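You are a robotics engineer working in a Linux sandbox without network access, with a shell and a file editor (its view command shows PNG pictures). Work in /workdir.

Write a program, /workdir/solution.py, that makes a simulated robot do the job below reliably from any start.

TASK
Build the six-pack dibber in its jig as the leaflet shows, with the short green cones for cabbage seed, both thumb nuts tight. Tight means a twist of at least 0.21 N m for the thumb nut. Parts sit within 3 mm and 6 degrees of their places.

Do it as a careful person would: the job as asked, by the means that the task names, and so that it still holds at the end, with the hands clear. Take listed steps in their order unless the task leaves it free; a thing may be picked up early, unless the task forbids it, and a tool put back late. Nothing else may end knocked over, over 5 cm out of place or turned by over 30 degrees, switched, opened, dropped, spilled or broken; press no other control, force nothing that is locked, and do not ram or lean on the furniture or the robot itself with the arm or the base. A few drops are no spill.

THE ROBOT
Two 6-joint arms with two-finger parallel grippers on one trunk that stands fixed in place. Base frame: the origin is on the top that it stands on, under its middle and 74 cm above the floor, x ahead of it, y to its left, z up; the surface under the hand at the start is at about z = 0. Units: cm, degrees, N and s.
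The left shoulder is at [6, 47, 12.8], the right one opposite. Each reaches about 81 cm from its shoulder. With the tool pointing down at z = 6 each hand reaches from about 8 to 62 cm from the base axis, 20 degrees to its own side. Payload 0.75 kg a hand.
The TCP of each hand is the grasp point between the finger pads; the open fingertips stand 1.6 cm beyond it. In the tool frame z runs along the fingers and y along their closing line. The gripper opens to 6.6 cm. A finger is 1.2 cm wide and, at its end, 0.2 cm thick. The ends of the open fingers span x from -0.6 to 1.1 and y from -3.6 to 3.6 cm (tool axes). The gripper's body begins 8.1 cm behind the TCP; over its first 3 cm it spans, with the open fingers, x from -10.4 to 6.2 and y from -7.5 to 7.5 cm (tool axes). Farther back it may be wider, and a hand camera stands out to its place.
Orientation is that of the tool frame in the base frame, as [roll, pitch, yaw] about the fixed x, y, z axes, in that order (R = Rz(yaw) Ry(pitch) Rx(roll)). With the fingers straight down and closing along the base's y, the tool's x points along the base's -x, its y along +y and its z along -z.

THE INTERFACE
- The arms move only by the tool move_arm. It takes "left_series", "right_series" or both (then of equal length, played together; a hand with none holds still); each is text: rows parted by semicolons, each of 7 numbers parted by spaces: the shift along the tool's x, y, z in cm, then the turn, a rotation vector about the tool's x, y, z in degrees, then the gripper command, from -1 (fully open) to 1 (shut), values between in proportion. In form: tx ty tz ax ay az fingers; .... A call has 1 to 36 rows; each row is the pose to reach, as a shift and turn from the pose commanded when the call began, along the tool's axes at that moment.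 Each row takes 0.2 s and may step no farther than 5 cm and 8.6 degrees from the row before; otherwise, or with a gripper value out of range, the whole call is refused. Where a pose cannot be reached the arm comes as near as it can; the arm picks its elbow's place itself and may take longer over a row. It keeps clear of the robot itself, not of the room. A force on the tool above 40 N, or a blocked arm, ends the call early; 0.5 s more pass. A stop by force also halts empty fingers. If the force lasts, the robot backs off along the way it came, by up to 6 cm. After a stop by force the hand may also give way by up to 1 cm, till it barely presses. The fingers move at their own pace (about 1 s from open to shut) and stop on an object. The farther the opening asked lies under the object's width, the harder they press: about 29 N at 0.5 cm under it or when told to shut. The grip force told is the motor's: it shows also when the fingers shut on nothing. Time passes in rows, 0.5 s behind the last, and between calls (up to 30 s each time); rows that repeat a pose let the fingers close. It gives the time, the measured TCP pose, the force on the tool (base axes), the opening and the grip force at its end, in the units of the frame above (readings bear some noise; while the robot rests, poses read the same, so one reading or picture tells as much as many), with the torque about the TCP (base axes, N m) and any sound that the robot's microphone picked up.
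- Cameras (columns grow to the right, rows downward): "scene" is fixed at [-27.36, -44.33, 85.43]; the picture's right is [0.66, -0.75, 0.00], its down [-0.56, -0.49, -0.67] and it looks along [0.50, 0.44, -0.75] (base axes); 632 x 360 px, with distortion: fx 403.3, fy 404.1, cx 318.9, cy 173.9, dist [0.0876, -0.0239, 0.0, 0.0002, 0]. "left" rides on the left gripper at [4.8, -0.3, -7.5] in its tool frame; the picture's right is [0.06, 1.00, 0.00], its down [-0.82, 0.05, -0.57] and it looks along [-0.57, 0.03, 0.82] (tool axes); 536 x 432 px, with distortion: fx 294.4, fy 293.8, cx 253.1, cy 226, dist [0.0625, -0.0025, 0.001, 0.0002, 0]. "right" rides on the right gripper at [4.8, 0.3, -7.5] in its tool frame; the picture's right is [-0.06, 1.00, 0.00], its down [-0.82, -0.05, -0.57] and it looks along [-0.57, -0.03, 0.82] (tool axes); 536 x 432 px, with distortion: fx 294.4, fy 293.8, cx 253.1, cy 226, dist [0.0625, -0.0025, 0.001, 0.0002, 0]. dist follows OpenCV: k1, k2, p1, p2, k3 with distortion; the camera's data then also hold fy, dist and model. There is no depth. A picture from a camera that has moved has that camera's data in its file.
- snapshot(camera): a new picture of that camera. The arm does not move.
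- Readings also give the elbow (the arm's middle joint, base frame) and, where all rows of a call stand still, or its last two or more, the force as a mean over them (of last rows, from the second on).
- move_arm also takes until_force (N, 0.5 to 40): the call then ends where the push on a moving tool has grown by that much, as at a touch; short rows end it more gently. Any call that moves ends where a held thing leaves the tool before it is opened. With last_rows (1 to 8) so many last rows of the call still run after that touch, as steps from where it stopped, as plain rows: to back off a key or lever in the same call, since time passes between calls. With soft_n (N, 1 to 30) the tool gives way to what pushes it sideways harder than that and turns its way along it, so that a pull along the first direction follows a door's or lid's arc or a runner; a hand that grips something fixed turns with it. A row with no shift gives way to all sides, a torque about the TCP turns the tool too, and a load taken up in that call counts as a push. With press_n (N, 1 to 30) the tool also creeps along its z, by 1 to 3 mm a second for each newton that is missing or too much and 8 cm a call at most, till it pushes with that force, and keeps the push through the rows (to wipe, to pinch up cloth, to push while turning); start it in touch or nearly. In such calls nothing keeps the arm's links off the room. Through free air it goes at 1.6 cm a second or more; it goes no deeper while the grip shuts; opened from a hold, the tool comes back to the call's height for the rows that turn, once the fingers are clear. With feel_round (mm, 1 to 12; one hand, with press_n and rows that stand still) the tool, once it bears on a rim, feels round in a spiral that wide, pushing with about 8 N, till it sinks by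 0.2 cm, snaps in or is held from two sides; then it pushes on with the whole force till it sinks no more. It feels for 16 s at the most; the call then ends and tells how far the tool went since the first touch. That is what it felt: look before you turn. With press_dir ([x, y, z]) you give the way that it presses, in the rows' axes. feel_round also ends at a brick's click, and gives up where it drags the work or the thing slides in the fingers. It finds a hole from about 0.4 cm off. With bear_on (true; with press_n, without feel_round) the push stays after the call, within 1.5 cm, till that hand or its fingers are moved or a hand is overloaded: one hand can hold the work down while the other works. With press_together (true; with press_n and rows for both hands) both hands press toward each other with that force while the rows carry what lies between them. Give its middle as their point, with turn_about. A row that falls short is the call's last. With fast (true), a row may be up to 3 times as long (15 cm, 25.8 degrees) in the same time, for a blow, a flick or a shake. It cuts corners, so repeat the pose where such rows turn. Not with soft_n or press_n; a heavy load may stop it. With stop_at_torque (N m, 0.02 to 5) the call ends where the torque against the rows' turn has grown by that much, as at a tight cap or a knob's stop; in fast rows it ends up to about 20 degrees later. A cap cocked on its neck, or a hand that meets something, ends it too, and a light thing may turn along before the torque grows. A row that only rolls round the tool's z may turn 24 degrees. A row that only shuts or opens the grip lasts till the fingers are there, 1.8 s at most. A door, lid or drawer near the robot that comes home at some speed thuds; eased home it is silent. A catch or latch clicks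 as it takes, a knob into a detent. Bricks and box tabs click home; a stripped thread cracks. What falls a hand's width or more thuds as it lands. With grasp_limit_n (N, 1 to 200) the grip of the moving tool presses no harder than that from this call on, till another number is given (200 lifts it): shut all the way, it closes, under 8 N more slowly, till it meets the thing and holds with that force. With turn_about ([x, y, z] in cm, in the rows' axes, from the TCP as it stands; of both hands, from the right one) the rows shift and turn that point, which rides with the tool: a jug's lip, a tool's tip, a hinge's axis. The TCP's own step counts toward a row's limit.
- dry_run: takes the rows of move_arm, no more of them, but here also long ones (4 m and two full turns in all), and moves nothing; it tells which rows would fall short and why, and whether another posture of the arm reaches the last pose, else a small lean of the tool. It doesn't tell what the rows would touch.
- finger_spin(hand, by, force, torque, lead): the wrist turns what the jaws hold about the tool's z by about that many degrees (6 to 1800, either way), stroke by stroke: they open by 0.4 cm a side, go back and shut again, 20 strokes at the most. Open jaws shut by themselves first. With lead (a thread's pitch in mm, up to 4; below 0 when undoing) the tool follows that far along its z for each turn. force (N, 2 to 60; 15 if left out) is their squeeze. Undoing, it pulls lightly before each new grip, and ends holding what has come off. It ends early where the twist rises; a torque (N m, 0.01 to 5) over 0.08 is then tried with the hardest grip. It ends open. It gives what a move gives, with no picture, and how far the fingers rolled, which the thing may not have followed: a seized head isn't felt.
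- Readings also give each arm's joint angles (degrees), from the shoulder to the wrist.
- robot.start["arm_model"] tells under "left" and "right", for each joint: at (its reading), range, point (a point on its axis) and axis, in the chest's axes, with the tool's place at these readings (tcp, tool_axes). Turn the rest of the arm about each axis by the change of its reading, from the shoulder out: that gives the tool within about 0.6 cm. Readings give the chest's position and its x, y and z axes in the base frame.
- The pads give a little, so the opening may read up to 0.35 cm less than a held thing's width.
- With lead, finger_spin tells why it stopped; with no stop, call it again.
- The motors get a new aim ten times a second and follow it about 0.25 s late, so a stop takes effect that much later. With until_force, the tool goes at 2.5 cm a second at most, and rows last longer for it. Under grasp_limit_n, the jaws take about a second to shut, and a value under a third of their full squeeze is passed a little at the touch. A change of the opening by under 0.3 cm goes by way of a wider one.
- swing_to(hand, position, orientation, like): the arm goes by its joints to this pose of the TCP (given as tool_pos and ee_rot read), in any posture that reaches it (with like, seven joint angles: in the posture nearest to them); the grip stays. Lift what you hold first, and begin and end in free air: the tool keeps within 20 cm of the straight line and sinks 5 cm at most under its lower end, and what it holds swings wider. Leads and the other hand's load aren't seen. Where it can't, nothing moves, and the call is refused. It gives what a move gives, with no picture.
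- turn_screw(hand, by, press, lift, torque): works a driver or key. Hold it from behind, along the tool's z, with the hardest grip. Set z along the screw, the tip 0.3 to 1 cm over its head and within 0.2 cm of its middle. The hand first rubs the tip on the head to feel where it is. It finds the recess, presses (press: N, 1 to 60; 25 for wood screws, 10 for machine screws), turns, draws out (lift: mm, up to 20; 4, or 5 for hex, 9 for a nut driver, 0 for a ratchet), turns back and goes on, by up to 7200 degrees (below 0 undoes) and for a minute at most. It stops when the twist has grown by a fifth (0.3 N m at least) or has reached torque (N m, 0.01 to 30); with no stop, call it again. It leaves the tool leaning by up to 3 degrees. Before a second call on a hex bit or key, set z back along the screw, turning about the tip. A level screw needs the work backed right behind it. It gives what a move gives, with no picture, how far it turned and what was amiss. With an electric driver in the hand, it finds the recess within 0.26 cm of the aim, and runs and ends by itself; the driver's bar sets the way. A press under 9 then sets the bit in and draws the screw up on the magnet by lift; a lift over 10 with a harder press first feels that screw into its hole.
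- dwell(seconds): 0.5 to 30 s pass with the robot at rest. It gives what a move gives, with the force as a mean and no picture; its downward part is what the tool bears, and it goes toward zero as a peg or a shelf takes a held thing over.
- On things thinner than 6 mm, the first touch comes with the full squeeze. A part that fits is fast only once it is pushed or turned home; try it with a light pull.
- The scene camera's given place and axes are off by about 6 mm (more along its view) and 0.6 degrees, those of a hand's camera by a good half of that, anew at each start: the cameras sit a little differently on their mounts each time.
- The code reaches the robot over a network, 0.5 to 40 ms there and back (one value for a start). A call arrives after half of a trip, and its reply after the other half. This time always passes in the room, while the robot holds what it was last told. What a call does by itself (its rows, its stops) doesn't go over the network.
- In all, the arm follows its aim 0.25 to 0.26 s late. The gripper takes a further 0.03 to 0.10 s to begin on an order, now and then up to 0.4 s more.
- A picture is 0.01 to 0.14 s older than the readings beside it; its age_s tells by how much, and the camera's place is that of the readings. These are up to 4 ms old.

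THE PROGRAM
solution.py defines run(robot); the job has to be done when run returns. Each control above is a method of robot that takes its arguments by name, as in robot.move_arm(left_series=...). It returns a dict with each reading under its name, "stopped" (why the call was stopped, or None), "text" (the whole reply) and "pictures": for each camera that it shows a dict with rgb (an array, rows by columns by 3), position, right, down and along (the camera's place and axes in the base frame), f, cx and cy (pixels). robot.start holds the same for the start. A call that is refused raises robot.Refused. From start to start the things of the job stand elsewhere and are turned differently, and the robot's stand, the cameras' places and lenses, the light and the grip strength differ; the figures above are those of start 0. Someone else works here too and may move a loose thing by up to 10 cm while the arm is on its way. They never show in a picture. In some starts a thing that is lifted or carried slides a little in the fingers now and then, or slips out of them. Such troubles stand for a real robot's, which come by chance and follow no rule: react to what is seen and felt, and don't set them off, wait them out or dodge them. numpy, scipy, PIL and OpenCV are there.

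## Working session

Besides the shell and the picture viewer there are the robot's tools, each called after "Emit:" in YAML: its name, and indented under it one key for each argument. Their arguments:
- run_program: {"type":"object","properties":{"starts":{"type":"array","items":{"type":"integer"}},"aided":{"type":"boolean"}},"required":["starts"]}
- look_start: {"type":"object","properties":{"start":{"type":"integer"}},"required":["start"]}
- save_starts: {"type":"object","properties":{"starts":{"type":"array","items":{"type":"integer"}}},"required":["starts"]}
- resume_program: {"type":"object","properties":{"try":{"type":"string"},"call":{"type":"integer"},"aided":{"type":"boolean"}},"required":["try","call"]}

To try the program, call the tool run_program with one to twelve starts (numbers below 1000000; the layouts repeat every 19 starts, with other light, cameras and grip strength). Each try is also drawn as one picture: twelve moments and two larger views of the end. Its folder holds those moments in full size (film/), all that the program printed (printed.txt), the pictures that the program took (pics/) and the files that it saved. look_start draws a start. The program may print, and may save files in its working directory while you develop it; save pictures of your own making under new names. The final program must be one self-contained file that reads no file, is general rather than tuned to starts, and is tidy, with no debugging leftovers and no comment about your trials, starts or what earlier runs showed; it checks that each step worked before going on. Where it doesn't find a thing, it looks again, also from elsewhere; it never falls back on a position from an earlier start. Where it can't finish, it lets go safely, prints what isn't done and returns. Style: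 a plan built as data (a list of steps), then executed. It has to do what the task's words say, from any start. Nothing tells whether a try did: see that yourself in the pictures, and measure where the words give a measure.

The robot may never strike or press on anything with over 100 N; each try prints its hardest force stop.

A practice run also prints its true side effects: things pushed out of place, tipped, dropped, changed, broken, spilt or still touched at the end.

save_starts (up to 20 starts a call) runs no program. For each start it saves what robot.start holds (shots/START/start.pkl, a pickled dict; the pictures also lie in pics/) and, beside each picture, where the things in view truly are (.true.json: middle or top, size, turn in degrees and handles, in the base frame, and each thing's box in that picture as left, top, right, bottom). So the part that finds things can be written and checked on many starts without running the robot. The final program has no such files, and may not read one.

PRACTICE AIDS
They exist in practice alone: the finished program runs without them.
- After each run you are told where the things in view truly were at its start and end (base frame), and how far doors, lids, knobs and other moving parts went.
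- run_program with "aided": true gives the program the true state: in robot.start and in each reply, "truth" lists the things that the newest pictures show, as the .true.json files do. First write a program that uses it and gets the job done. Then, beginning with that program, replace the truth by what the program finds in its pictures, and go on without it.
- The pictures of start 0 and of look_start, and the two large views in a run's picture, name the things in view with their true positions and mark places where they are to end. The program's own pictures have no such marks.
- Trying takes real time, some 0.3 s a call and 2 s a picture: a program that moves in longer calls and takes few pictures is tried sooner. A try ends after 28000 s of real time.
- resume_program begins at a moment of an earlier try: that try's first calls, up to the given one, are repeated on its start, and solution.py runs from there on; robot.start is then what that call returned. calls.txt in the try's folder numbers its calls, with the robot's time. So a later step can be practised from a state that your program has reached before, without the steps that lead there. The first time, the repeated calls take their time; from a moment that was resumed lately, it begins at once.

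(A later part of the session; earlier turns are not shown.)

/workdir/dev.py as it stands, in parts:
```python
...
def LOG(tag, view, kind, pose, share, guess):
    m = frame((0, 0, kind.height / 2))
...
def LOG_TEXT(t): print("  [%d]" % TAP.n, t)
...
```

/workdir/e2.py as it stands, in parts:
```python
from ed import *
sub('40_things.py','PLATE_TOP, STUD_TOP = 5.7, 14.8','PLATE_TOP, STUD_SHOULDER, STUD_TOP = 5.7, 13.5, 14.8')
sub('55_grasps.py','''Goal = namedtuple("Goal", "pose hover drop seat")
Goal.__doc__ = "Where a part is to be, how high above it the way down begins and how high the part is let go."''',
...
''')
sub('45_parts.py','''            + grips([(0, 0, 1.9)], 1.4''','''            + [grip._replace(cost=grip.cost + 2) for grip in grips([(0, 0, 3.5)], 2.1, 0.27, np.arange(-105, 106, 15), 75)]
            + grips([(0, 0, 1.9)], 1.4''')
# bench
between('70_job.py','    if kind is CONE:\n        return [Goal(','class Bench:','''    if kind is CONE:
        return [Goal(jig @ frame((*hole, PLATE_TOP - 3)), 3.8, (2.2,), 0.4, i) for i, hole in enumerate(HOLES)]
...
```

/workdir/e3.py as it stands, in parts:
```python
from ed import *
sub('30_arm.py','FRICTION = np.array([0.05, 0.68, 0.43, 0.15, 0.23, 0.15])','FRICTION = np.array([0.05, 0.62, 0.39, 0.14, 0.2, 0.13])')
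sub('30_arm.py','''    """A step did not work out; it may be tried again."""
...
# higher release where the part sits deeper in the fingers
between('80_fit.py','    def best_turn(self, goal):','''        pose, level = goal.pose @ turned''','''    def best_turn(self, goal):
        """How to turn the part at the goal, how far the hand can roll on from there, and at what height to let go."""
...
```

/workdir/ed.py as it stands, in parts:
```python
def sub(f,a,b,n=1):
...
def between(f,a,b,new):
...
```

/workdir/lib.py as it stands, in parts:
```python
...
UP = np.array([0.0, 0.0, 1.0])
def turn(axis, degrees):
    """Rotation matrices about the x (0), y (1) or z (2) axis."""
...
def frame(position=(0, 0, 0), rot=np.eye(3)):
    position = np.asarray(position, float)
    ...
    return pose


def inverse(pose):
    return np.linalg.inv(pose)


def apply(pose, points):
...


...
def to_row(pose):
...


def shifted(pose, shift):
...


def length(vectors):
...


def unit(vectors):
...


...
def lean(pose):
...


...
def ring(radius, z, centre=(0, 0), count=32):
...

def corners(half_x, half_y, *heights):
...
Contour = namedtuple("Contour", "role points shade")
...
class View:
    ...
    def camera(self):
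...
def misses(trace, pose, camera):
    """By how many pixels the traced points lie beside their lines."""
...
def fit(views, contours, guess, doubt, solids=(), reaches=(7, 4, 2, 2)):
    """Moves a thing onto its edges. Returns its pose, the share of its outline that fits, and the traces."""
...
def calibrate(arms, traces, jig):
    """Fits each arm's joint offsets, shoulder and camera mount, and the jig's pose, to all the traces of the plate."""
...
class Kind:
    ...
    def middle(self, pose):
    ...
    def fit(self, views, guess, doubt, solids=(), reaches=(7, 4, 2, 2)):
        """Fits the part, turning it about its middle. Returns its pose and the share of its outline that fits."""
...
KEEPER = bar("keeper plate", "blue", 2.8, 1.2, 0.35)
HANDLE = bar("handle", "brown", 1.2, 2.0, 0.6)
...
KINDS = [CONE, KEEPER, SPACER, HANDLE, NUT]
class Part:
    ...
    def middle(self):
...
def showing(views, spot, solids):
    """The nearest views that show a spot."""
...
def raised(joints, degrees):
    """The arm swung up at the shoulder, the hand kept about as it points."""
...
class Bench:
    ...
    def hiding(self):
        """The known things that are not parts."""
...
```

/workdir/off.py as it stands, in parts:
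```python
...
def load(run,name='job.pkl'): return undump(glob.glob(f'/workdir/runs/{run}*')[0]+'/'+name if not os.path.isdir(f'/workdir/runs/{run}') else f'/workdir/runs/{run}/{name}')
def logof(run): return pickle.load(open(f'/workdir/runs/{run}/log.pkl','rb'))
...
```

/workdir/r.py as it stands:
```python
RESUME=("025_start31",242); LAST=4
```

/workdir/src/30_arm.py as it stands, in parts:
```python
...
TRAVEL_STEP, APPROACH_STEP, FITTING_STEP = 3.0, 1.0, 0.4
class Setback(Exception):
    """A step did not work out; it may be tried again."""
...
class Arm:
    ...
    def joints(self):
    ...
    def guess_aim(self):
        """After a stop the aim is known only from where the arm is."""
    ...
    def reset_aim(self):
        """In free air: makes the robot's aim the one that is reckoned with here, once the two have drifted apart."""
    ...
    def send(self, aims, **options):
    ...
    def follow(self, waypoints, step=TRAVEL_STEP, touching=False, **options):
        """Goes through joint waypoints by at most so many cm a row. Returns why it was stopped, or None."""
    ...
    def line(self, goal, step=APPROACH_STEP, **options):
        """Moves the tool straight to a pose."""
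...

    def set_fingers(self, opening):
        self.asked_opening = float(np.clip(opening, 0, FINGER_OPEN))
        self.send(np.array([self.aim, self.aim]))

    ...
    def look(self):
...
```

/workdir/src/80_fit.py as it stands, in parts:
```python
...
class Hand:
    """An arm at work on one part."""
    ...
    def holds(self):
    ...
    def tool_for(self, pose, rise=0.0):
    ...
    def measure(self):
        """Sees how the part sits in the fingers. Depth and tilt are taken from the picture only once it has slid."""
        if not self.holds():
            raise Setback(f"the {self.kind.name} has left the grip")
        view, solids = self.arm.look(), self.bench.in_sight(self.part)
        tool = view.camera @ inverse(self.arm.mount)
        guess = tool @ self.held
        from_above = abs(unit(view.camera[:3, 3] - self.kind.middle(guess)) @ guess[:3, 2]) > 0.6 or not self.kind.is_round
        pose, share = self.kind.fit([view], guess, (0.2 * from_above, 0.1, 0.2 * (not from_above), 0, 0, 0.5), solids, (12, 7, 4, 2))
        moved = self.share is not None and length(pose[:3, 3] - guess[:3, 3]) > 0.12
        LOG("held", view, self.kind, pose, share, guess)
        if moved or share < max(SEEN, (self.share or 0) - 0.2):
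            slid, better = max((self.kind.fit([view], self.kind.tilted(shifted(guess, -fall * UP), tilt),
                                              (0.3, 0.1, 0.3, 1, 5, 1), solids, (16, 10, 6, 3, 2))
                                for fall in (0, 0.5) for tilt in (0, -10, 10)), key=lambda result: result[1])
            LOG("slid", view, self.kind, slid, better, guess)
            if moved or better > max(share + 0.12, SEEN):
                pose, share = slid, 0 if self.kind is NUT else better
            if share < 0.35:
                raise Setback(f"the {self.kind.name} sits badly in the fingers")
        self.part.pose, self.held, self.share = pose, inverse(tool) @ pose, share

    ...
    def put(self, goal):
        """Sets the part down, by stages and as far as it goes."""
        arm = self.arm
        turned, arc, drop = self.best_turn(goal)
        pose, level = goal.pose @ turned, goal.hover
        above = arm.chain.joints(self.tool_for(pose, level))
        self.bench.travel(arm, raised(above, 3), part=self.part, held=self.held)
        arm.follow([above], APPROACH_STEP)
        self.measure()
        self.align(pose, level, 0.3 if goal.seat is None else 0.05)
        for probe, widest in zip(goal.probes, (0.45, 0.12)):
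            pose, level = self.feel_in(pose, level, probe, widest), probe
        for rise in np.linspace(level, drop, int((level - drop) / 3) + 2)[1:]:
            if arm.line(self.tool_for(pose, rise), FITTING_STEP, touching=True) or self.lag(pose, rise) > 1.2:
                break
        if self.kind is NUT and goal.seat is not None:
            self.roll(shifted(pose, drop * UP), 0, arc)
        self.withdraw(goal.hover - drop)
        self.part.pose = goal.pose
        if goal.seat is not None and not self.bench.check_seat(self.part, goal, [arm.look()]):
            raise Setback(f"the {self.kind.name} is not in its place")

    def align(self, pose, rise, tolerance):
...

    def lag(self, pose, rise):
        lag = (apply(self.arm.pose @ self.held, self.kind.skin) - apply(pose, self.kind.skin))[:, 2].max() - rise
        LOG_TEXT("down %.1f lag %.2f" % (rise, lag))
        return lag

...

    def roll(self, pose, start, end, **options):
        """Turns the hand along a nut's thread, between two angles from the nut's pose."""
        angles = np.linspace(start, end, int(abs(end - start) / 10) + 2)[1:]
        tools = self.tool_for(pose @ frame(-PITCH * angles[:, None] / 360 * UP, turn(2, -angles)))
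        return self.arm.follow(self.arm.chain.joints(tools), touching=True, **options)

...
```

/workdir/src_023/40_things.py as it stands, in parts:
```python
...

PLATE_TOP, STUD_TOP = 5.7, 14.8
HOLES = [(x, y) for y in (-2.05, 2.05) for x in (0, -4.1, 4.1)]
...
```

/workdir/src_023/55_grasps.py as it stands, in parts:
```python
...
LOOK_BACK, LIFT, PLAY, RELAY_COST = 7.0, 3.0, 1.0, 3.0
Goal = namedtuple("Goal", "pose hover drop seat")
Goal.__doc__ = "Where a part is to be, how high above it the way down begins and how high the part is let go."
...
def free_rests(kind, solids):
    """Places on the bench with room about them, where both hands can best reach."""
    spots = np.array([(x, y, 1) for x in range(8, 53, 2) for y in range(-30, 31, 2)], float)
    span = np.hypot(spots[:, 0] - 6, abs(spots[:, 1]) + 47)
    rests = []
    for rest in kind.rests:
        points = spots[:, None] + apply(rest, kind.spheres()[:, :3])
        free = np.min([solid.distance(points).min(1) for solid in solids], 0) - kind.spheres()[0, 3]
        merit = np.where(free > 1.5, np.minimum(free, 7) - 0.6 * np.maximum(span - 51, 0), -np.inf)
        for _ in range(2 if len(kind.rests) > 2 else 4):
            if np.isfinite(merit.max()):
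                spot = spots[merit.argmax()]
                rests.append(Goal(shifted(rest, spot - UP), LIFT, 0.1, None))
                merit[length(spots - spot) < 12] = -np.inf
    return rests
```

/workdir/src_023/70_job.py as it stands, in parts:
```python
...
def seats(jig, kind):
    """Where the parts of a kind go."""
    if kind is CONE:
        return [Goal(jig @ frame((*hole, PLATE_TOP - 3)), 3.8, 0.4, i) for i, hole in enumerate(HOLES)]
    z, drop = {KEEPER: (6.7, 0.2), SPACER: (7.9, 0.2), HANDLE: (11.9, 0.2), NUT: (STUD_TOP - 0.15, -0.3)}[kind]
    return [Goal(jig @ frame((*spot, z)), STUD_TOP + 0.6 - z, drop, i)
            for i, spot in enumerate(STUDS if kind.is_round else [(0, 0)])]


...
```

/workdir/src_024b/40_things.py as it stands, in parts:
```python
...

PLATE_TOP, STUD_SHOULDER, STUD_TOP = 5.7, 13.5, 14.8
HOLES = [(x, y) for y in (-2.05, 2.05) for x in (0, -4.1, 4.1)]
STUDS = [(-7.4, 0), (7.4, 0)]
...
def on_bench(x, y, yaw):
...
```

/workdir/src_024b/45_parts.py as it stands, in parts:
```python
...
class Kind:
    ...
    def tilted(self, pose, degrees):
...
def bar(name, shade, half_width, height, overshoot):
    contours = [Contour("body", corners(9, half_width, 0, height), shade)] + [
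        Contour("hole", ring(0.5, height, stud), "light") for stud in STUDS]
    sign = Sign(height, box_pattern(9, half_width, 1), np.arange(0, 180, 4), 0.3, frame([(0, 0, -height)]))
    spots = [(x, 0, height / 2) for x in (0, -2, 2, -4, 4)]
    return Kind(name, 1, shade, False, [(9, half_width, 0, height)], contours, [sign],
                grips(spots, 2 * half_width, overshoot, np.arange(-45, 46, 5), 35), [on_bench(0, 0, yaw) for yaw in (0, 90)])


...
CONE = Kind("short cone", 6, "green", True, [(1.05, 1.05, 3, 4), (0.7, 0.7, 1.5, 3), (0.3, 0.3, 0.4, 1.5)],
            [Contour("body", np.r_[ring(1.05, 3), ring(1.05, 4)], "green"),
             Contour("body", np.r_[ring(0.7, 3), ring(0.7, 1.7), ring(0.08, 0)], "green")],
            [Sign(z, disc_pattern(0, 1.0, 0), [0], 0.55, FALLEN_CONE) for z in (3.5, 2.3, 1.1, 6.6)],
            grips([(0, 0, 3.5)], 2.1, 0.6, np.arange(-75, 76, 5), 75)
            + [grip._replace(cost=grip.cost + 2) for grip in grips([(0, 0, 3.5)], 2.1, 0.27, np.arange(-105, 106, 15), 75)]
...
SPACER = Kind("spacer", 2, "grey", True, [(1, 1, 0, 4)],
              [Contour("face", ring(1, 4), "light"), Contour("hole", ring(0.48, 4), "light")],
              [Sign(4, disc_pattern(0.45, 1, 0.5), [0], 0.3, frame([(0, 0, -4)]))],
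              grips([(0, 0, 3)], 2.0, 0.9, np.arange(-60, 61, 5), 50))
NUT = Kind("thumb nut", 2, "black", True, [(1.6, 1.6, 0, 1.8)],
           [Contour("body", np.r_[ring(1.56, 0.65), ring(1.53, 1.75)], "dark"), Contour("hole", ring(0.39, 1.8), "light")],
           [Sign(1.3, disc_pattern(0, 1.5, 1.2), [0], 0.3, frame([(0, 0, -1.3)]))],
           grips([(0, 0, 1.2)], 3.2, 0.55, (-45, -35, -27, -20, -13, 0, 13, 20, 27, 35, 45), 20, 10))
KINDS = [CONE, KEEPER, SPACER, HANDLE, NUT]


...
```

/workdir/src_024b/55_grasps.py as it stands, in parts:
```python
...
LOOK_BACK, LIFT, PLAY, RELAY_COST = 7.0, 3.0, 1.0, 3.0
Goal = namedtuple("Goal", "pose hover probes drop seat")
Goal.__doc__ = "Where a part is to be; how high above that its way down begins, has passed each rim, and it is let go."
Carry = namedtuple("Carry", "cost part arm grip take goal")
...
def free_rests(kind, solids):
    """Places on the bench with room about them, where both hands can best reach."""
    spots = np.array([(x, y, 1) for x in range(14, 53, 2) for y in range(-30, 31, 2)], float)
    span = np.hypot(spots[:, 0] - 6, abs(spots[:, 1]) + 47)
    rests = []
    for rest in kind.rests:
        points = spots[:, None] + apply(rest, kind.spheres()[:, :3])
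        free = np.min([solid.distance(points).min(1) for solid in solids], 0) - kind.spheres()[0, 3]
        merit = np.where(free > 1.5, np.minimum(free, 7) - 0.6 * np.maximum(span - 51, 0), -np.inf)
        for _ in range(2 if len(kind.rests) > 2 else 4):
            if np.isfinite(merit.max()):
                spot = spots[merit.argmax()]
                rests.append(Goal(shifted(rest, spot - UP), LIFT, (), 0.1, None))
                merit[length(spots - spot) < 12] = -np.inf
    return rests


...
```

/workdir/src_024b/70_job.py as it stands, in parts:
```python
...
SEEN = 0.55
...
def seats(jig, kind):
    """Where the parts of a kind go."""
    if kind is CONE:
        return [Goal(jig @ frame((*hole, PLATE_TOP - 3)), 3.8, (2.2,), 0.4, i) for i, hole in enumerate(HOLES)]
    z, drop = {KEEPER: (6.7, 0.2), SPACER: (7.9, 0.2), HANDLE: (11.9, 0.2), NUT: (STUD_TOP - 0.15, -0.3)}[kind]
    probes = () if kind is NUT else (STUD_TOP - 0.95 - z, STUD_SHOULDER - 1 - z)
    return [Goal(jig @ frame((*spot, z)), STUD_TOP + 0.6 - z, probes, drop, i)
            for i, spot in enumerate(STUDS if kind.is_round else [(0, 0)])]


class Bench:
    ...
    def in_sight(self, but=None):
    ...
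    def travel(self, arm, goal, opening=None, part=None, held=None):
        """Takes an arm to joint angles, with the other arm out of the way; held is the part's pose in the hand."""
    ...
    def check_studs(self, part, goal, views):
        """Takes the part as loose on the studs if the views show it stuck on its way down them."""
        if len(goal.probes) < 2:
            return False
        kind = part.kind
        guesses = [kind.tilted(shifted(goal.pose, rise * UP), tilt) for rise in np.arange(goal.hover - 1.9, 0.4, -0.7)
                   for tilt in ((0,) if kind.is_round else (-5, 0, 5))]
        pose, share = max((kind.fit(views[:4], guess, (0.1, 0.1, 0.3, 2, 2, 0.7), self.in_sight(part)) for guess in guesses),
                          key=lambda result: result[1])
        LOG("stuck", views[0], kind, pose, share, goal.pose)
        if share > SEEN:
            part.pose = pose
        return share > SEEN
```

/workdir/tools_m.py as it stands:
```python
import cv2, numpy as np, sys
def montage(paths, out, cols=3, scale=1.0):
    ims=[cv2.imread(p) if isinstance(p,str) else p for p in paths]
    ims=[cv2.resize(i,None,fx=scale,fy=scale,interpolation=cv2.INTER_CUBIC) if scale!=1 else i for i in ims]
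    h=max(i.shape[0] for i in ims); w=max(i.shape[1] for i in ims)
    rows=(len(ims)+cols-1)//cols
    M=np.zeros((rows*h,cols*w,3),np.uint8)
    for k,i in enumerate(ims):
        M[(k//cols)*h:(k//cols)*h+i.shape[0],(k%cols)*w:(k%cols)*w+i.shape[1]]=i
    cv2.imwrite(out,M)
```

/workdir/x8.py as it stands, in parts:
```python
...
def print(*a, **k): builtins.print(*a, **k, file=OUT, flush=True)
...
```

```bash
cd /workdir && cat > t55.py <<'E'
# plate sightings and in-hand fits over the studs vs truth, in jig axes (along, across)
from off import *
for r in sorted(glob.glob('runs/%s*'%sys.argv[1])):
    b,S=load(r[5:]); L=logof(r[5:]); pl=None; done=0
    for s in S:
        if s[0]=='review': continue
        tag,v,k,pose,share,guess,n=s; T=L[n-1][2].get('truth') or []
        if tag=='plate':
            t=[t for t in T if t['name']=='dibber plate']
            if t and share>.7: pl=(pose[:2,3]-t[0]['centre'][:2]); done=0
        elif tag=='held' and pl is not None and not done and KINDS[k] in (KEEPER,HANDLE) and pose[2,3]>14.9:
            kind=KINDS[k]; t=[t for t in T if kind.name in t['name']]
            if not t: continue
            free,sh=kind.fit([v],pose,(0.3,0.1,0.3,1,5,1),b.hiding(),(10,6,3,2,2)); done=1
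            tool=v.camera@inverse(v.arm.mount); m=(inverse(tool)@free)
            print(r[-7:],n,kind.name[:3],v.arm.name[0],'plate',pl,'plain %.2f'%share,kind.middle(pose)-t[0]['centre'],'free %.2f'%sh,kind.middle(free)-t[0]['centre'],'tilt %.1f'%to_row(inverse(pose)@free)[4],'rel',(kind.middle(pose)-t[0]['centre'])[:2]-pl,(kind.middle(free)-t[0]['centre'])[:2]-pl,'cam',np.sign((v.camera[:3,3]-pose[:3,3])[1]))
E
python t55.py 025 | sed 's/  */ /g'
```

```text
start26 316 kee r plate [-0.01 -0.35] plain 1.00 [-0.02 -0.2 -0.06] free 1.00 [-0.02 -0.27 -0.07] tilt -0.3 rel [-0.01 0.15] [-0.01 0.08] cam -1.0
start26 415 han r plate [-0.07 -0.37] plain 0.66 [-0.12 -0.9 0.34] free 1.00 [-0.03 -0.21 -0.06] tilt 0.2 rel [-0.04 -0.53] [0.04 0.15] cam -1.0
start28 225 kee r plate [-0.08 -0.37] plain 0.99 [-0.12 -0.4 -0.05] free 1.00 [-0.12 -0.53 -0.09] tilt 0.3 rel [-0.04 -0.03] [-0.04 -0.16] cam 1.0
start28 367 han r plate [-0.11 -0.37] plain 0.99 [-0.12 -0.26 0.06] free 1.00 [-0.12 -0.48 -0.03] tilt 0.7 rel [-0.01 0.12] [-0.01 -0.11] cam 1.0
start29 304 kee r plate [0.22 0.06] plain 0.49 [ 0.26 -0.54 -0.05] free 1.00 [ 0.24 0.15 -0.09] tilt 3.1 rel [ 0.04 -0.6 ] [0.02 0.09] cam -1.0
start29 680 kee r plate [0.19 0.09] plain 0.57 [ 0.07 -0.11 -0.32] free 1.00 [ 0.16 0.21 -0.07] tilt 3.3 rel [-0.12 -0.2 ] [-0.03 0.12] cam -1.0
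start29 903 kee r plate [0.2 0.09] plain 0.77 [ 0.06 0.16 -0.39] free 1.00 [ 0.14 0.18 -0.11] tilt 2.3 rel [-0.14 0.07] [-0.06 0.08] cam -1.0
start30 237 kee r plate [ 0.06 -0.19] plain 0.95 [ 0.09 -0.37 0.01] free 1.00 [ 0.11 -0.17 -0.1 ] tilt 0.1 rel [ 0.03 -0.18] [0.05 0.03] cam -1.0
start30 376 han r plate [ 0.07 -0.19] plain 0.99 [ 0.04 -0.36 0.01] free 0.97 [ 0.05 -0.12 -0.05] tilt 0.5 rel [-0.03 -0.17] [-0.02 0.07] cam -1.0
start31 259 kee r plate [-0.14 0.23] plain 0.87 [-0.13 0.32 -0.07] free 1.00 [-0.16 0.14 -0.21] tilt -0.1 rel [0.01 0.1 ] [-0.02 -0.09] cam 1.0
start31 450 kee r plate [-0.19 0.28] plain 0.90 [-0.1 0.21 -0.06] free 1.00 [-0.13 0.07 -0.19] tilt -0.2 rel [ 0.09 -0.07] [ 0.06 -0.21] cam 1.0
start31 640 kee r plate [-0.23 0.17] plain 0.69 [-0.09 0.34 0.07] free 1.00 [-0.16 0.06 -0.16] tilt -0.0 rel [0.14 0.17] [ 0.07 -0.12] cam 1.0
start31 789 han r plate [-0.22 0.27] plain 1.00 [-0.23 0.03 0.04] free 1.00 [-0.21 0.38 -0.12] tilt 0.3 rel [-0.01 -0.24] [0. 0.12] cam -1.0
start31 1012 han r plate [-0.23 0.24] plain 1.00 [-0.18 0.24 -0.07] free 0.99 [-0.17 0.47 -0.17] tilt 0.1 rel [0.05 0. ] [0.06 0.23] cam -1.0
start31 1197 han r plate [-0.14 0.21] plain 0.95 [-0.18 0.07 -0.11] free 1.00 [-0.17 0.49 -0.24] tilt 0.6 rel [-0.05 -0.15] [-0.03 0.27] cam -1.0
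start36 228 kee r plate [0.11 0.47] plain 0.70 [0.21 0.59 0.1 ] free 0.93 [ 0.14 0.44 -0.13] tilt -0.3 rel [0.1 0.12] [ 0.03 -0.03] cam -1.0
start36 501 han l plate [0.13 0.4 ] plain 1.00 [ 0.29 0.51 -0.01] free 1.00 [ 0.29 0.37 -0.03] tilt 0.3 rel [0.15 0.11] [ 0.15 -0.03] cam 1.0
start37 294 kee r plate [ 0.18 -0.17] plain 0.91 [ 0.24 -0.15 -0.04] free 0.91 [ 0.24 -0.18 -0.15] tilt -0.5 rel [0.05 0.03] [ 0.06 -0.01] cam -1.0
start37 457 han r plate [ 0.27 -0.18] plain 0.97 [ 0.25 -0.21 -0.05] free 0.97 [ 0.25 -0.26 -0.13] tilt -0.1 rel [-0.03 -0.03] [-0.02 -0.08] cam -1.0
start39 271 kee r plate [-0.27 0.08] plain 1.00 [-0.22 0.13 0.02] free 1.00 [-0.19 0.18 -0.1 ] tilt -0.6 rel [0.05 0.05] [0.07 0.11] cam -1.0
start39 361 han r plate [-0.25 0.16] plain 0.99 [-0.22 0.05 -0.03] free 0.98 [-0.22 0.19 -0.09] tilt 0.1 rel [ 0.03 -0.1 ] [0.03 0.03] cam -1.0
start40 262 kee r plate [ 0.33 -0.06] plain 1.00 [ 0.31 0.14 -0.09] free 1.00 [ 0.29 0.08 -0.03] tilt 0.0 rel [-0.02 0.2 ] [-0.03 0.14] cam -1.0
start40 443 han r plate [ 0.26 -0.04] plain 1.00 [ 0.28 0.28 -0.17] free 1.00 [ 0.26 0.09 -0.02] tilt 0.3 rel [0.02 0.32] [-0. 0.13] cam -1.0
start42 231 kee r plate [-0.18 0.1 ] plain 0.99 [-0.2 0.08 -0.04] free 1.00 [-0.22 0.04 -0.12] tilt -0.4 rel [-0.02 -0.02] [-0.04 -0.06] cam 1.0
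start42 375 han r plate [-0.24 0.16] plain 0.97 [-0.22 0.03 0. ] free 0.95 [-0.21 0.33 -0.1 ] tilt 0.4 rel [ 0.02 -0.12] [0.03 0.17] cam -1.0
start43 269 kee r plate [0.18 0.2 ] plain 0.75 [ 0.15 0.29 -0.01] free 1.00 [ 0.16 0.04 -0.15] tilt 0.3 rel [-0.03 0.09] [-0.01 -0.15] cam 1.0
start43 461 han r plate [0.22 0.23] plain 0.56 [ 0.35 -0.57 0.33] free 0.94 [ 0.29 0.34 -0.1 ] tilt 0.5 rel [ 0.13 -0.8 ] [0.08 0.11] cam -1.0
```

```bash
cd /workdir && cat > t56.py <<'E'
from off import *
from collections import defaultdict
D=defaultdict(list); PL=[]
for r in sorted(glob.glob('runs/025*'))[:9]:
    b,S=load(r[5:]); rv=[s for s in S if s[0]=='review'][0]
    for k,pose,seat in rv[2]:
        kind=KINDS[k]
        if lean(pose)>0: continue
        near=showing(b.views,kind.middle(pose),b.hiding())
        p,sh=kind.fit(near,pose,(.5,.5,.5,0,0,3),b.hiding(),(3,2,2))
        if sh>.7 and len(near)>3: D[kind.name].append(p[2,3])
    for s in S:
        if s[0]=='before' and s[4]>.9 and lean(s[3])==0 and s[3][2,3]<1:
            kind=KINDS[s[2]]; p,sh=kind.fit([s[1]],s[3],(.5,.5,.5,0,0,3),b.hiding(),(3,2,2)); d=kind.middle(p)-kind.middle(s[3]); ray=unit(kind.middle(p)-s[1].camera[:3,3]); dist=length(kind.middle(p)-s[1].camera[:3,3])
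            D[kind.name+(' near' if dist<12 else ' far')].append(p[2,3])
    # residuals of plate traces
    res=defaultdict(list)
    jig=calibrate(b.arms,b.plate_traces,b.jig)[0]
    for t in b.plate_traces:
        cam=t.view.camera; m=misses(t,jig,cam); dist=length(apply(jig,t.points)-cam[:3,3]); e=-m*dist/294
        res['hole']+=list(e[t.owners>0]); res['long']+=list(e[(t.owners==0)&(abs(abs(t.points[:,1])-4.25)<1e-6)]); res['end']+=list(e[(t.owners==0)&(abs(abs(t.points[:,0])-9)<1e-6)])
    print(r[-7:],{k:round(float(np.median(v)),3) for k,v in res.items()},[to_row(inverse(a.nominal_mount)@a.mount)[:3] for a in b.arms],[a.chain.shoulder[2].round(2) for a in b.arms])
for k,v in sorted(D.items()): print(k,len(v),np.percentile(v,[25,50,75]))
E
python t56.py; python - <<'E'
import json,glob
for f in glob.glob('/workdir/shots/0/pics/*scene*.true.json'):
    d=json.load(open(f)); d=d if isinstance(d,list) else d.get('things',d); seen=set()
    for t in d:
        if t['name'] not in seen: seen.add(t['name']); print(t['name'],t.get('size'),t['centre'])
E
```

```text
start26 {'hole': 0.009, 'long': 0.004, 'end': -0.004} [array([0.06, 0.05, 0.1 ]), array([-0.01,  0.19, -0.36])] [np.float64(12.82), np.float64(12.89)]
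start28 {'hole': 0.003, 'long': 0.006, 'end': -0.003} [array([-0.15,  0.38,  1.08]), array([ 0.03, -0.24,  0.14])] [np.float64(12.92), np.float64(12.93)]
start29 {'hole': 0.01, 'long': 0.006, 'end': -0.001} [array([ 0.01,  0.23, -0.14]), array([ 0.06, -0.21,  0.16])] [np.float64(12.91), np.float64(13.06)]
start30 {'hole': 0.02, 'long': 0.012, 'end': -0.004} [array([0.16, 0.14, 1.04]), array([0.09, 0.01, 0.25])] [np.float64(13.0), np.float64(12.95)]
start31 {'hole': 0.013, 'long': 0.005, 'end': -0.006} [array([-0.41, -0.01,  0.88]), array([ 0.06, -0.  ,  0.03])] [np.float64(12.97), np.float64(12.97)]
start36 {'hole': 0.007, 'long': 0.007, 'end': -0.004} [array([-0.04, -0.07,  0.51]), array([ 0.24, -0.31,  0.42])] [np.float64(12.99), np.float64(12.63)]
start37 {'hole': 0.016, 'long': 0.009, 'end': -0.01} [array([ 0.31,  0.15, -0.57]), array([0.25, 0.34, 0.15])] [np.float64(13.03), np.float64(12.99)]
start39 {'hole': 0.003, 'long': 0.01, 'end': -0.009} [array([ 0.21, -0.03,  0.22]), array([ 0.28, -0.13, -0.88])] [np.float64(12.97), np.float64(12.9)]
start40 {'hole': 0.015, 'long': 0.011, 'end': -0.003} [array([0.18, 0.13, 0.17]), array([0.19, 0.26, 0.46])] [np.float64(12.92), np.float64(13.05)]
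handle 9 [-0.06 -0.05 -0.03]
handle far 12 [-0.09 -0.08 -0.04]
handle near 10 [-0.17 -0.07 -0.06]
keeper plate 8 [-0.04 -0.02  0.01]
keeper plate far 14 [-0.12 -0.06 -0.02]
keeper plate near 9 [-0.12 -0.08 -0.01]
short cone 45 [-0.12 -0.09 -0.07]
short cone far 64 [-0.25 -0.21 -0.14]
short cone near 2 [-0.1  -0.05  0.  ]
spacer 18 [-0.08 -0.07 -0.06]
spacer far 31 [-0.33 -0.28 -0.2 ]
spacer near 3 [-0.14 -0.11 -0.11]
thumb nut 18 [-0.05 -0.04 -0.03]
thumb nut far 2 [-0.04 -0.03 -0.02]
thumb nut near 2 [0.   0.02 0.04]
short cone [2.1, 2.1, 4.0] [36.1, 30.1, 2.0]
keeper plate [18.0, 5.6, 1.2] [9.5, -20.3, 0.6]
dibber handle [18.0, 2.4, 2.0] [21.2, -30.5, 1.0]
spacer [2.0, 2.0, 4.0] [42.8, -13.6, 2.0]
thumb nut [3.2, 3.2, 1.8] [20.9, 5.8, 0.9]
dibber plate [18.0, 8.5, 10.3] [30.0, -5.0, 9.7]
long cone [2.1, 2.1, 6.2] [23.8, 27.3, 4.1]
cone block [19.0, 10.0, 6.2] [26.5, 25.3, 3.1]
```

```bash
cd /workdir && python - <<'E'
from off import *
L=logof('026_start31'); b,S=load('026_start31')
for i,(n,k,o) in enumerate(L):
    if 'feel_round' in k:
        print(i,[l for l in o['text'].split('\n') if not l.startswith(('left','right','chest'))],L[i-1][2].get('t'),o['right_wrist_force'], [k for k in o if not k.startswith(('left','right','chest'))])
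        for j in (i-1,i,i+1):
            print([(t['centre'],t['yaw'],t.get('tilt')) for t in L[j][2]['truth'] if t['name'] in('keeper plate','dibber plate')])
E
grep -A4 "   F " runs/026_start31/out.txt | cut -c1-120; grep -m24 -B1 "down 7.2" runs/026_start31/out.txt | tail -22 | paste - -
```

```text
601 ['t: 1089.8', 'the right tool went since the first touch: [-0.09, -0.36, -0.06]'] None [2.6, 7.7, 8.9] ['stopped', 'text', 't', 'the right tool went since the first touch', 'truth']
[([40.2, -4.8, 14.7], -90.0, 0), ([40.1, -4.9, 9.7], -90.0, 0)]
[([40.0, -5.2, 7.3], -89.0, 0), ([40.0, -5.1, 9.7], -90.0, 0)]
[([40.0, -5.2, 7.3], -89.0, 0), ([40.0, -5.1, 9.7], -90.0, 0)]
1909 ['t: 2626.8'] None [3.4, 2.0, 0.6] ['stopped', 'text', 't', 'truth']
[([40.0, -4.9, 14.4], 89.0, 0), ([40.0, -5.0, 9.7], -90.0, 0)]
[([40.0, -4.8, 7.6], 90.0, 1), ([40.0, -4.9, 9.7], -90.0, 0)]
[([40.0, -4.8, 7.6], 90.0, 1), ([40.0, -4.9, 9.7], -90.0, 0)]
   F chest axes: [[1.0, 0.0, 0.0001], [0.0, 1.0, 0.0], [-0.0001, 0.0, 1.0]]
   held 0.78 [ 0.24  0.01  0.   -0.   -0.   -0.05]
   slid 0.98 [-0.09  0.    0.05 -0.04 -1.47 -0.14]
  [845] down 6.8 lag -6.97
RESULT F 0 [0.03 0.08 0.1 ] True 1 2
--
   F chest axes: [[1.0, 0.0, 0.0], [0.0, 1.0, 0.0], [0.0, 0.0, 1.0]]
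   held 1.0 [ 0.01  0.    0.    0.   -0.   -0.01]
  [2153] down 6.8 lag -6.61
RESULT F 0 [0.03 0.08 0.1 ] True 1 2
   held 1.0 [-0.   -0.    0.   -0.   -0.   -0.01]
  [540] down 7.2 lag 0.87	--
   held 0.99 [ 0.02 -0.    0.   -0.   -0.   -0.01]	  [547] down 7.2 lag 0.93
--	   held 0.97 [ 0.02 -0.    0.   -0.   -0.   -0.01]
  [552] down 7.2 lag 0.93	--
   held 1.0 [-0.04 -0.   -0.   -0.   -0.    0.06]	  [559] down 7.2 lag 0.89
--	   held 1.0 [-0.01  0.    0.    0.   -0.    0.02]
  [566] down 7.2 lag 0.88	--
   held 1.0 [-0.02 -0.    0.    0.   -0.    0.01]	  [575] down 7.2 lag 0.86
--	   slid 1.0 [-0.13 -0.    0.03  0.24 -1.59  0.  ]
  [585] down 7.2 lag 0.82	--
   held 1.0 [ 0.08 -0.    0.   -0.    0.   -0.04]	  [593] down 7.2 lag 0.86
```

```bash
cd /workdir && cat > e4.py <<'E'
from ed import *
sub('45_parts.py','''    contours = [Contour("body", corners(9, half_width, 0, height), shade)] + [
        Contour("hole", ring(0.5, height, stud), "light") for stud in STUDS]
''','''    rounded = np.concatenate([corners(9 - inset, half_width - inset, z, height - z) for inset, z in ((0.1, 0), (0.03, 0.03), (0, 0.1))])
    contours = [Contour("body", rounded, shade)] + [Contour("hole", ring(0.5, height, stud), "light") for stud in STUDS]
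''')
sub('30_arm.py','''    def set_fingers(self, opening):''','''    def feel_down(self, depth):
        """Presses straight down, and feels round for the way on wherever the held part bears on a rim."""
        lower = self.aim + self.chain.joints(shifted(self.pose, -depth * UP)) - self.joints
        way = unit((inverse(self.nominal.pose(self.aim)) @ self.nominal.pose(lower))[:3, 3])
        self.send(np.array([self.aim, self.aim]), press_n=6, press_dir=way.tolist(), feel_round=5)
        self.guess_aim()

    def set_fingers(self, opening):''')
sub('55_grasps.py','"pose hover probes drop seat"','"pose hover drop seat"')
sub('55_grasps.py','how high above that its way down begins, has passed each rim, and it is let go.','how high above that its way down begins and it is let go; its seat, if any.')
sub('55_grasps.py','LIFT, (), 0.1, None','LIFT, 0.1, None')
sub('70_job.py','3.8, (2.2,), 0.4, i','3.8, 0.4, i')
sub('70_job.py','''    probes = () if kind is NUT else (STUD_TOP - 0.95 - z, STUD_SHOULDER - 1 - z)
''','')
sub('70_job.py','STUD_TOP + 0.6 - z, probes, drop, i','STUD_TOP + 0.6 - z, drop, i')
sub('70_job.py','if len(goal.probes) < 2:','if part.kind not in SLIDING:')
sub('45_parts.py','KINDS = [CONE, KEEPER, SPACER, HANDLE, NUT]','KINDS = [CONE, KEEPER, SPACER, HANDLE, NUT]\nSLIDING = [KEEPER, SPACER, HANDLE]')
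sub('40_things.py','PLATE_TOP, STUD_SHOULDER, STUD_TOP = 5.7, 13.5, 14.8','PLATE_TOP, STUD_TOP = 5.7, 14.8')
between('80_fit.py','        pose, level = goal.pose @ turned','        if self.kind is NUT and goal.seat is not None:\n            self.roll','''        pose = goal.pose @ turned
        above = arm.chain.joints(self.tool_for(pose, goal.hover))
        self.bench.travel(arm, raised(above, 3), part=self.part, held=self.held)
        arm.follow([above], APPROACH_STEP)
        self.measure()
        self.align(pose, goal.hover, 0.3 if goal.seat is None else 0.07)
        if goal.seat is not None and self.kind in SLIDING:
            self.slide_on(pose, goal.hover)
        else:
            self.lower(pose, goal.hover, drop)
''')
between('80_fit.py','    def lag(self, pose, rise):','    def roll(self','''    def height_over(self, pose):
        return (apply(self.arm.pose @ self.held, self.kind.skin) - apply(pose, self.kind.skin))[:, 2].max()

    def lower(self, pose, start, end):
        for rise in np.linspace(start, end, int((start - end) / 2) + 2)[1:]:
            if self.arm.line(self.tool_for(pose, rise), FITTING_STEP, touching=True) or self.height_over(pose) > rise + 1:
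                raise Setback(f"the {self.kind.name} does not go down into its place")
            LOG_TEXT("down %.1f lag %.2f" % (rise, self.height_over(pose) - rise))

    def slide_on(self, pose, hover):
        """Feels the part down over the studs' tops and shoulders; where it sticks, it starts afresh a little aside."""
        for attempt in range(12):
            before = self.height_over(pose)
            self.arm.feel_down(max(before, 1))
            self.measure()
            LOG_TEXT("felt %.2f -> %.2f %s" % (before, self.height_over(pose), TAP.log[-2][2]["text"].split("\\n")[-1][-28:]))
            if self.height_over(pose) < 0.5:
                return
            if self.height_over(pose) > before - 0.4:
                self.arm.line(shifted(self.arm.pose, (hover + 0.5 - self.height_over(pose)) * UP))
                self.arm.reset_aim()
                self.measure()
                self.align(pose @ frame(0.06 * np.sqrt(attempt) * turn(2, 137.5 * attempt)[:, 0]), hover, 0.07)
        raise Setback(f"the {self.kind.name} does not go onto the studs")

''')
between('80_fit.py','''        """Sees how the part sits in the fingers.''','''        self.part.pose, self.held, self.share =''','''        """Sees how the part sits in the fingers. A round part's depth and tilt are taken from that only once it has slid."""
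        if not self.holds():
            raise Setback(f"the {self.kind.name} has left the grip")
        view, solids = self.arm.look(), self.bench.in_sight(self.part)
        tool = view.camera @ inverse(self.arm.mount)
        guess = tool @ self.held
        from_above = abs(unit(view.camera[:3, 3] - self.kind.middle(guess)) @ guess[:3, 2]) > 0.6
        doubt = (0.2 * from_above, 0.1, 0.2 * (not from_above), 0, 0, 0) if self.kind.is_round else (0.2, 0.1, 0.2, 0.5, 2, 0.5)
        pose, share = self.kind.fit([view], guess, doubt, solids, (12, 7, 4, 2))
        moved = self.kind.is_round and self.share is not None and length(pose[:3, 3] - guess[:3, 3]) > 0.12
        LOG("held", view, self.kind, pose, share, guess)
        if moved or share < max(SEEN, (self.share or 0.9) - 0.2):
            slid, better = max((self.kind.fit([view], self.kind.tilted(shifted(guess, -fall * UP), tilt),
                                              (0.3, 0.1, 0.3, 1, 5, 1), solids, (16, 10, 6, 3, 2))
                                for fall in (0, 0.5) for tilt in (0, -10, 10)), key=lambda result: result[1])
            LOG("slid", view, self.kind, slid, better, guess)
            if moved or better > max(share + 0.12, SEEN):
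                pose, share = slid, 0 if self.kind is NUT else better
            if share < 0.35:
                raise Setback(f"the {self.kind.name} sits badly in the fingers")
''')
E
python e4.py; sed -i 's/(self.share or 0.9) - 0.2/(self.share or 0) - 0.2/' src/80_fit.py; python t55.py 025 | sed 's/  */ /g' | awk '{print $1,$3,$(NF-3),$(NF-2),$NF}' | paste - - - ; python t55.py 025 | sed 's/.*free//; s/tilt.*//; s/  */ /g' | paste - - - -
cat > x9.py <<'E'
_slide = Hand.slide_on
def xslide(self, pose, hover):
    arm = self.arm
    for trial in range(TRIALS):
        err = RNG.normal(0, (0.15, 0.15, 0.3)); n0 = TAP.n
        self.align(pose @ on_bench(*err), hover, 0.07); _slide(self, pose @ on_bench(*err), hover)
        print("RESULT", self.kind.name, self.grip.tilt, err, TAP.n - n0, [(t["centre"], t.get("tilt")) for t in TAP.truth if t["name"] == "dibber plate"])
        arm.line(self.tool_for(pose, hover + 0.5)); arm.reset_aim(); self.measure()
    self.align(pose, hover, 0.07); _slide(self, pose, hover)
Hand.slide_on = xslide
TRIALS = 7; RNG = np.random.default_rng(5)
E
echo 'RESUME=("025_start31",242); LAST=6' > r.py; ./build.sh dev.py r.py x8.py x9.py
```

```text
start26 kee [-0.01 -0.03] -1.0	start26 han 0. ] -1.0	start28 kee [-0.04 -0.05] 1.0
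start28 han [-0.01 0.01] 1.0	start29 kee 0.03 -0.01] -1.0	start29 kee [-0.03 -0.02] -1.0
start29 kee [-0.06 -0.01] -1.0	start30 kee 0.06 -0.08] -1.0	start30 han [-0.02 -0.08] -1.0
start31 kee [-0.02 0.02] 1.0	start31 kee 0.06 -0.11] 1.0	start31 kee 0.07 -0.03] 1.0
start31 han 0.01 -0.06] -1.0	start31 han [0.06 0.04] -1.0	start31 han [-0.03 0.09] -1.0
start36 kee 0. ] -1.0	start36 han [0.15 0.16] 1.0	start37 kee [0.06 0.04] -1.0
start37 han [-0.03 -0.02] -1.0	start39 kee 0. ] -1.0	start39 han 0.04 -0.12] -1.0
start40 kee [-0.03 0.07] -1.0	start40 han [-0. -0.03] -1.0	start42 kee [-0.04 0.04] 1.0
start42 han 0.03 -0.01] -1.0	start43 kee [-0.01 -0.07] 1.0	start43 han 0.07 -0.04] -1.0
 1.00 [-0.02 -0.38 0.03] 	 1.00 [-0.03 -0.36 0.04] 	 0.98 [-0.11 -0.42 0.01] 	 1.00 [-0.11 -0.36 0.07] 
 1.00 [0.25 0.04 0.01] 	 0.99 [0.17 0.07 0.03] 	 0.98 [ 0.14 0.08 -0. ] 	 0.97 [ 0.12 -0.27 -0.02] 
 0.95 [ 0.04 -0.27 0.05] 	 1.00 [-0.16 0.24 -0.1 ] 	 0.98 [-0.13 0.17 -0.09] 	 1.00 [-0.16 0.14 -0.05] 
 0.98 [-0.21 0.21 -0.02] 	 1.00 [-0.17 0.28 -0.07] 	 1.00 [-0.17 0.31 -0.14] 	 0.93 [ 0.14 0.47 -0.04] 
 1.00 [0.29 0.56 0.06] 	 0.91 [ 0.24 -0.14 -0.05] 	 0.97 [ 0.25 -0.19 -0.04] 	 0.99 [-0.19 0.08 0.01] 
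 0.97 [-0.21 0.03 0.01] 	 1.00 [0.3 0.01 0.06] 	 0.99 [ 0.26 -0.07 0.08] 	 1.00 [-0.22 0.14 -0.02] 
 0.95 [-0.21 0.14 0. ] 	 0.98 [ 0.16 0.12 -0.05] 	 0.95 [ 0.29 0.19 -0. ] 	
```

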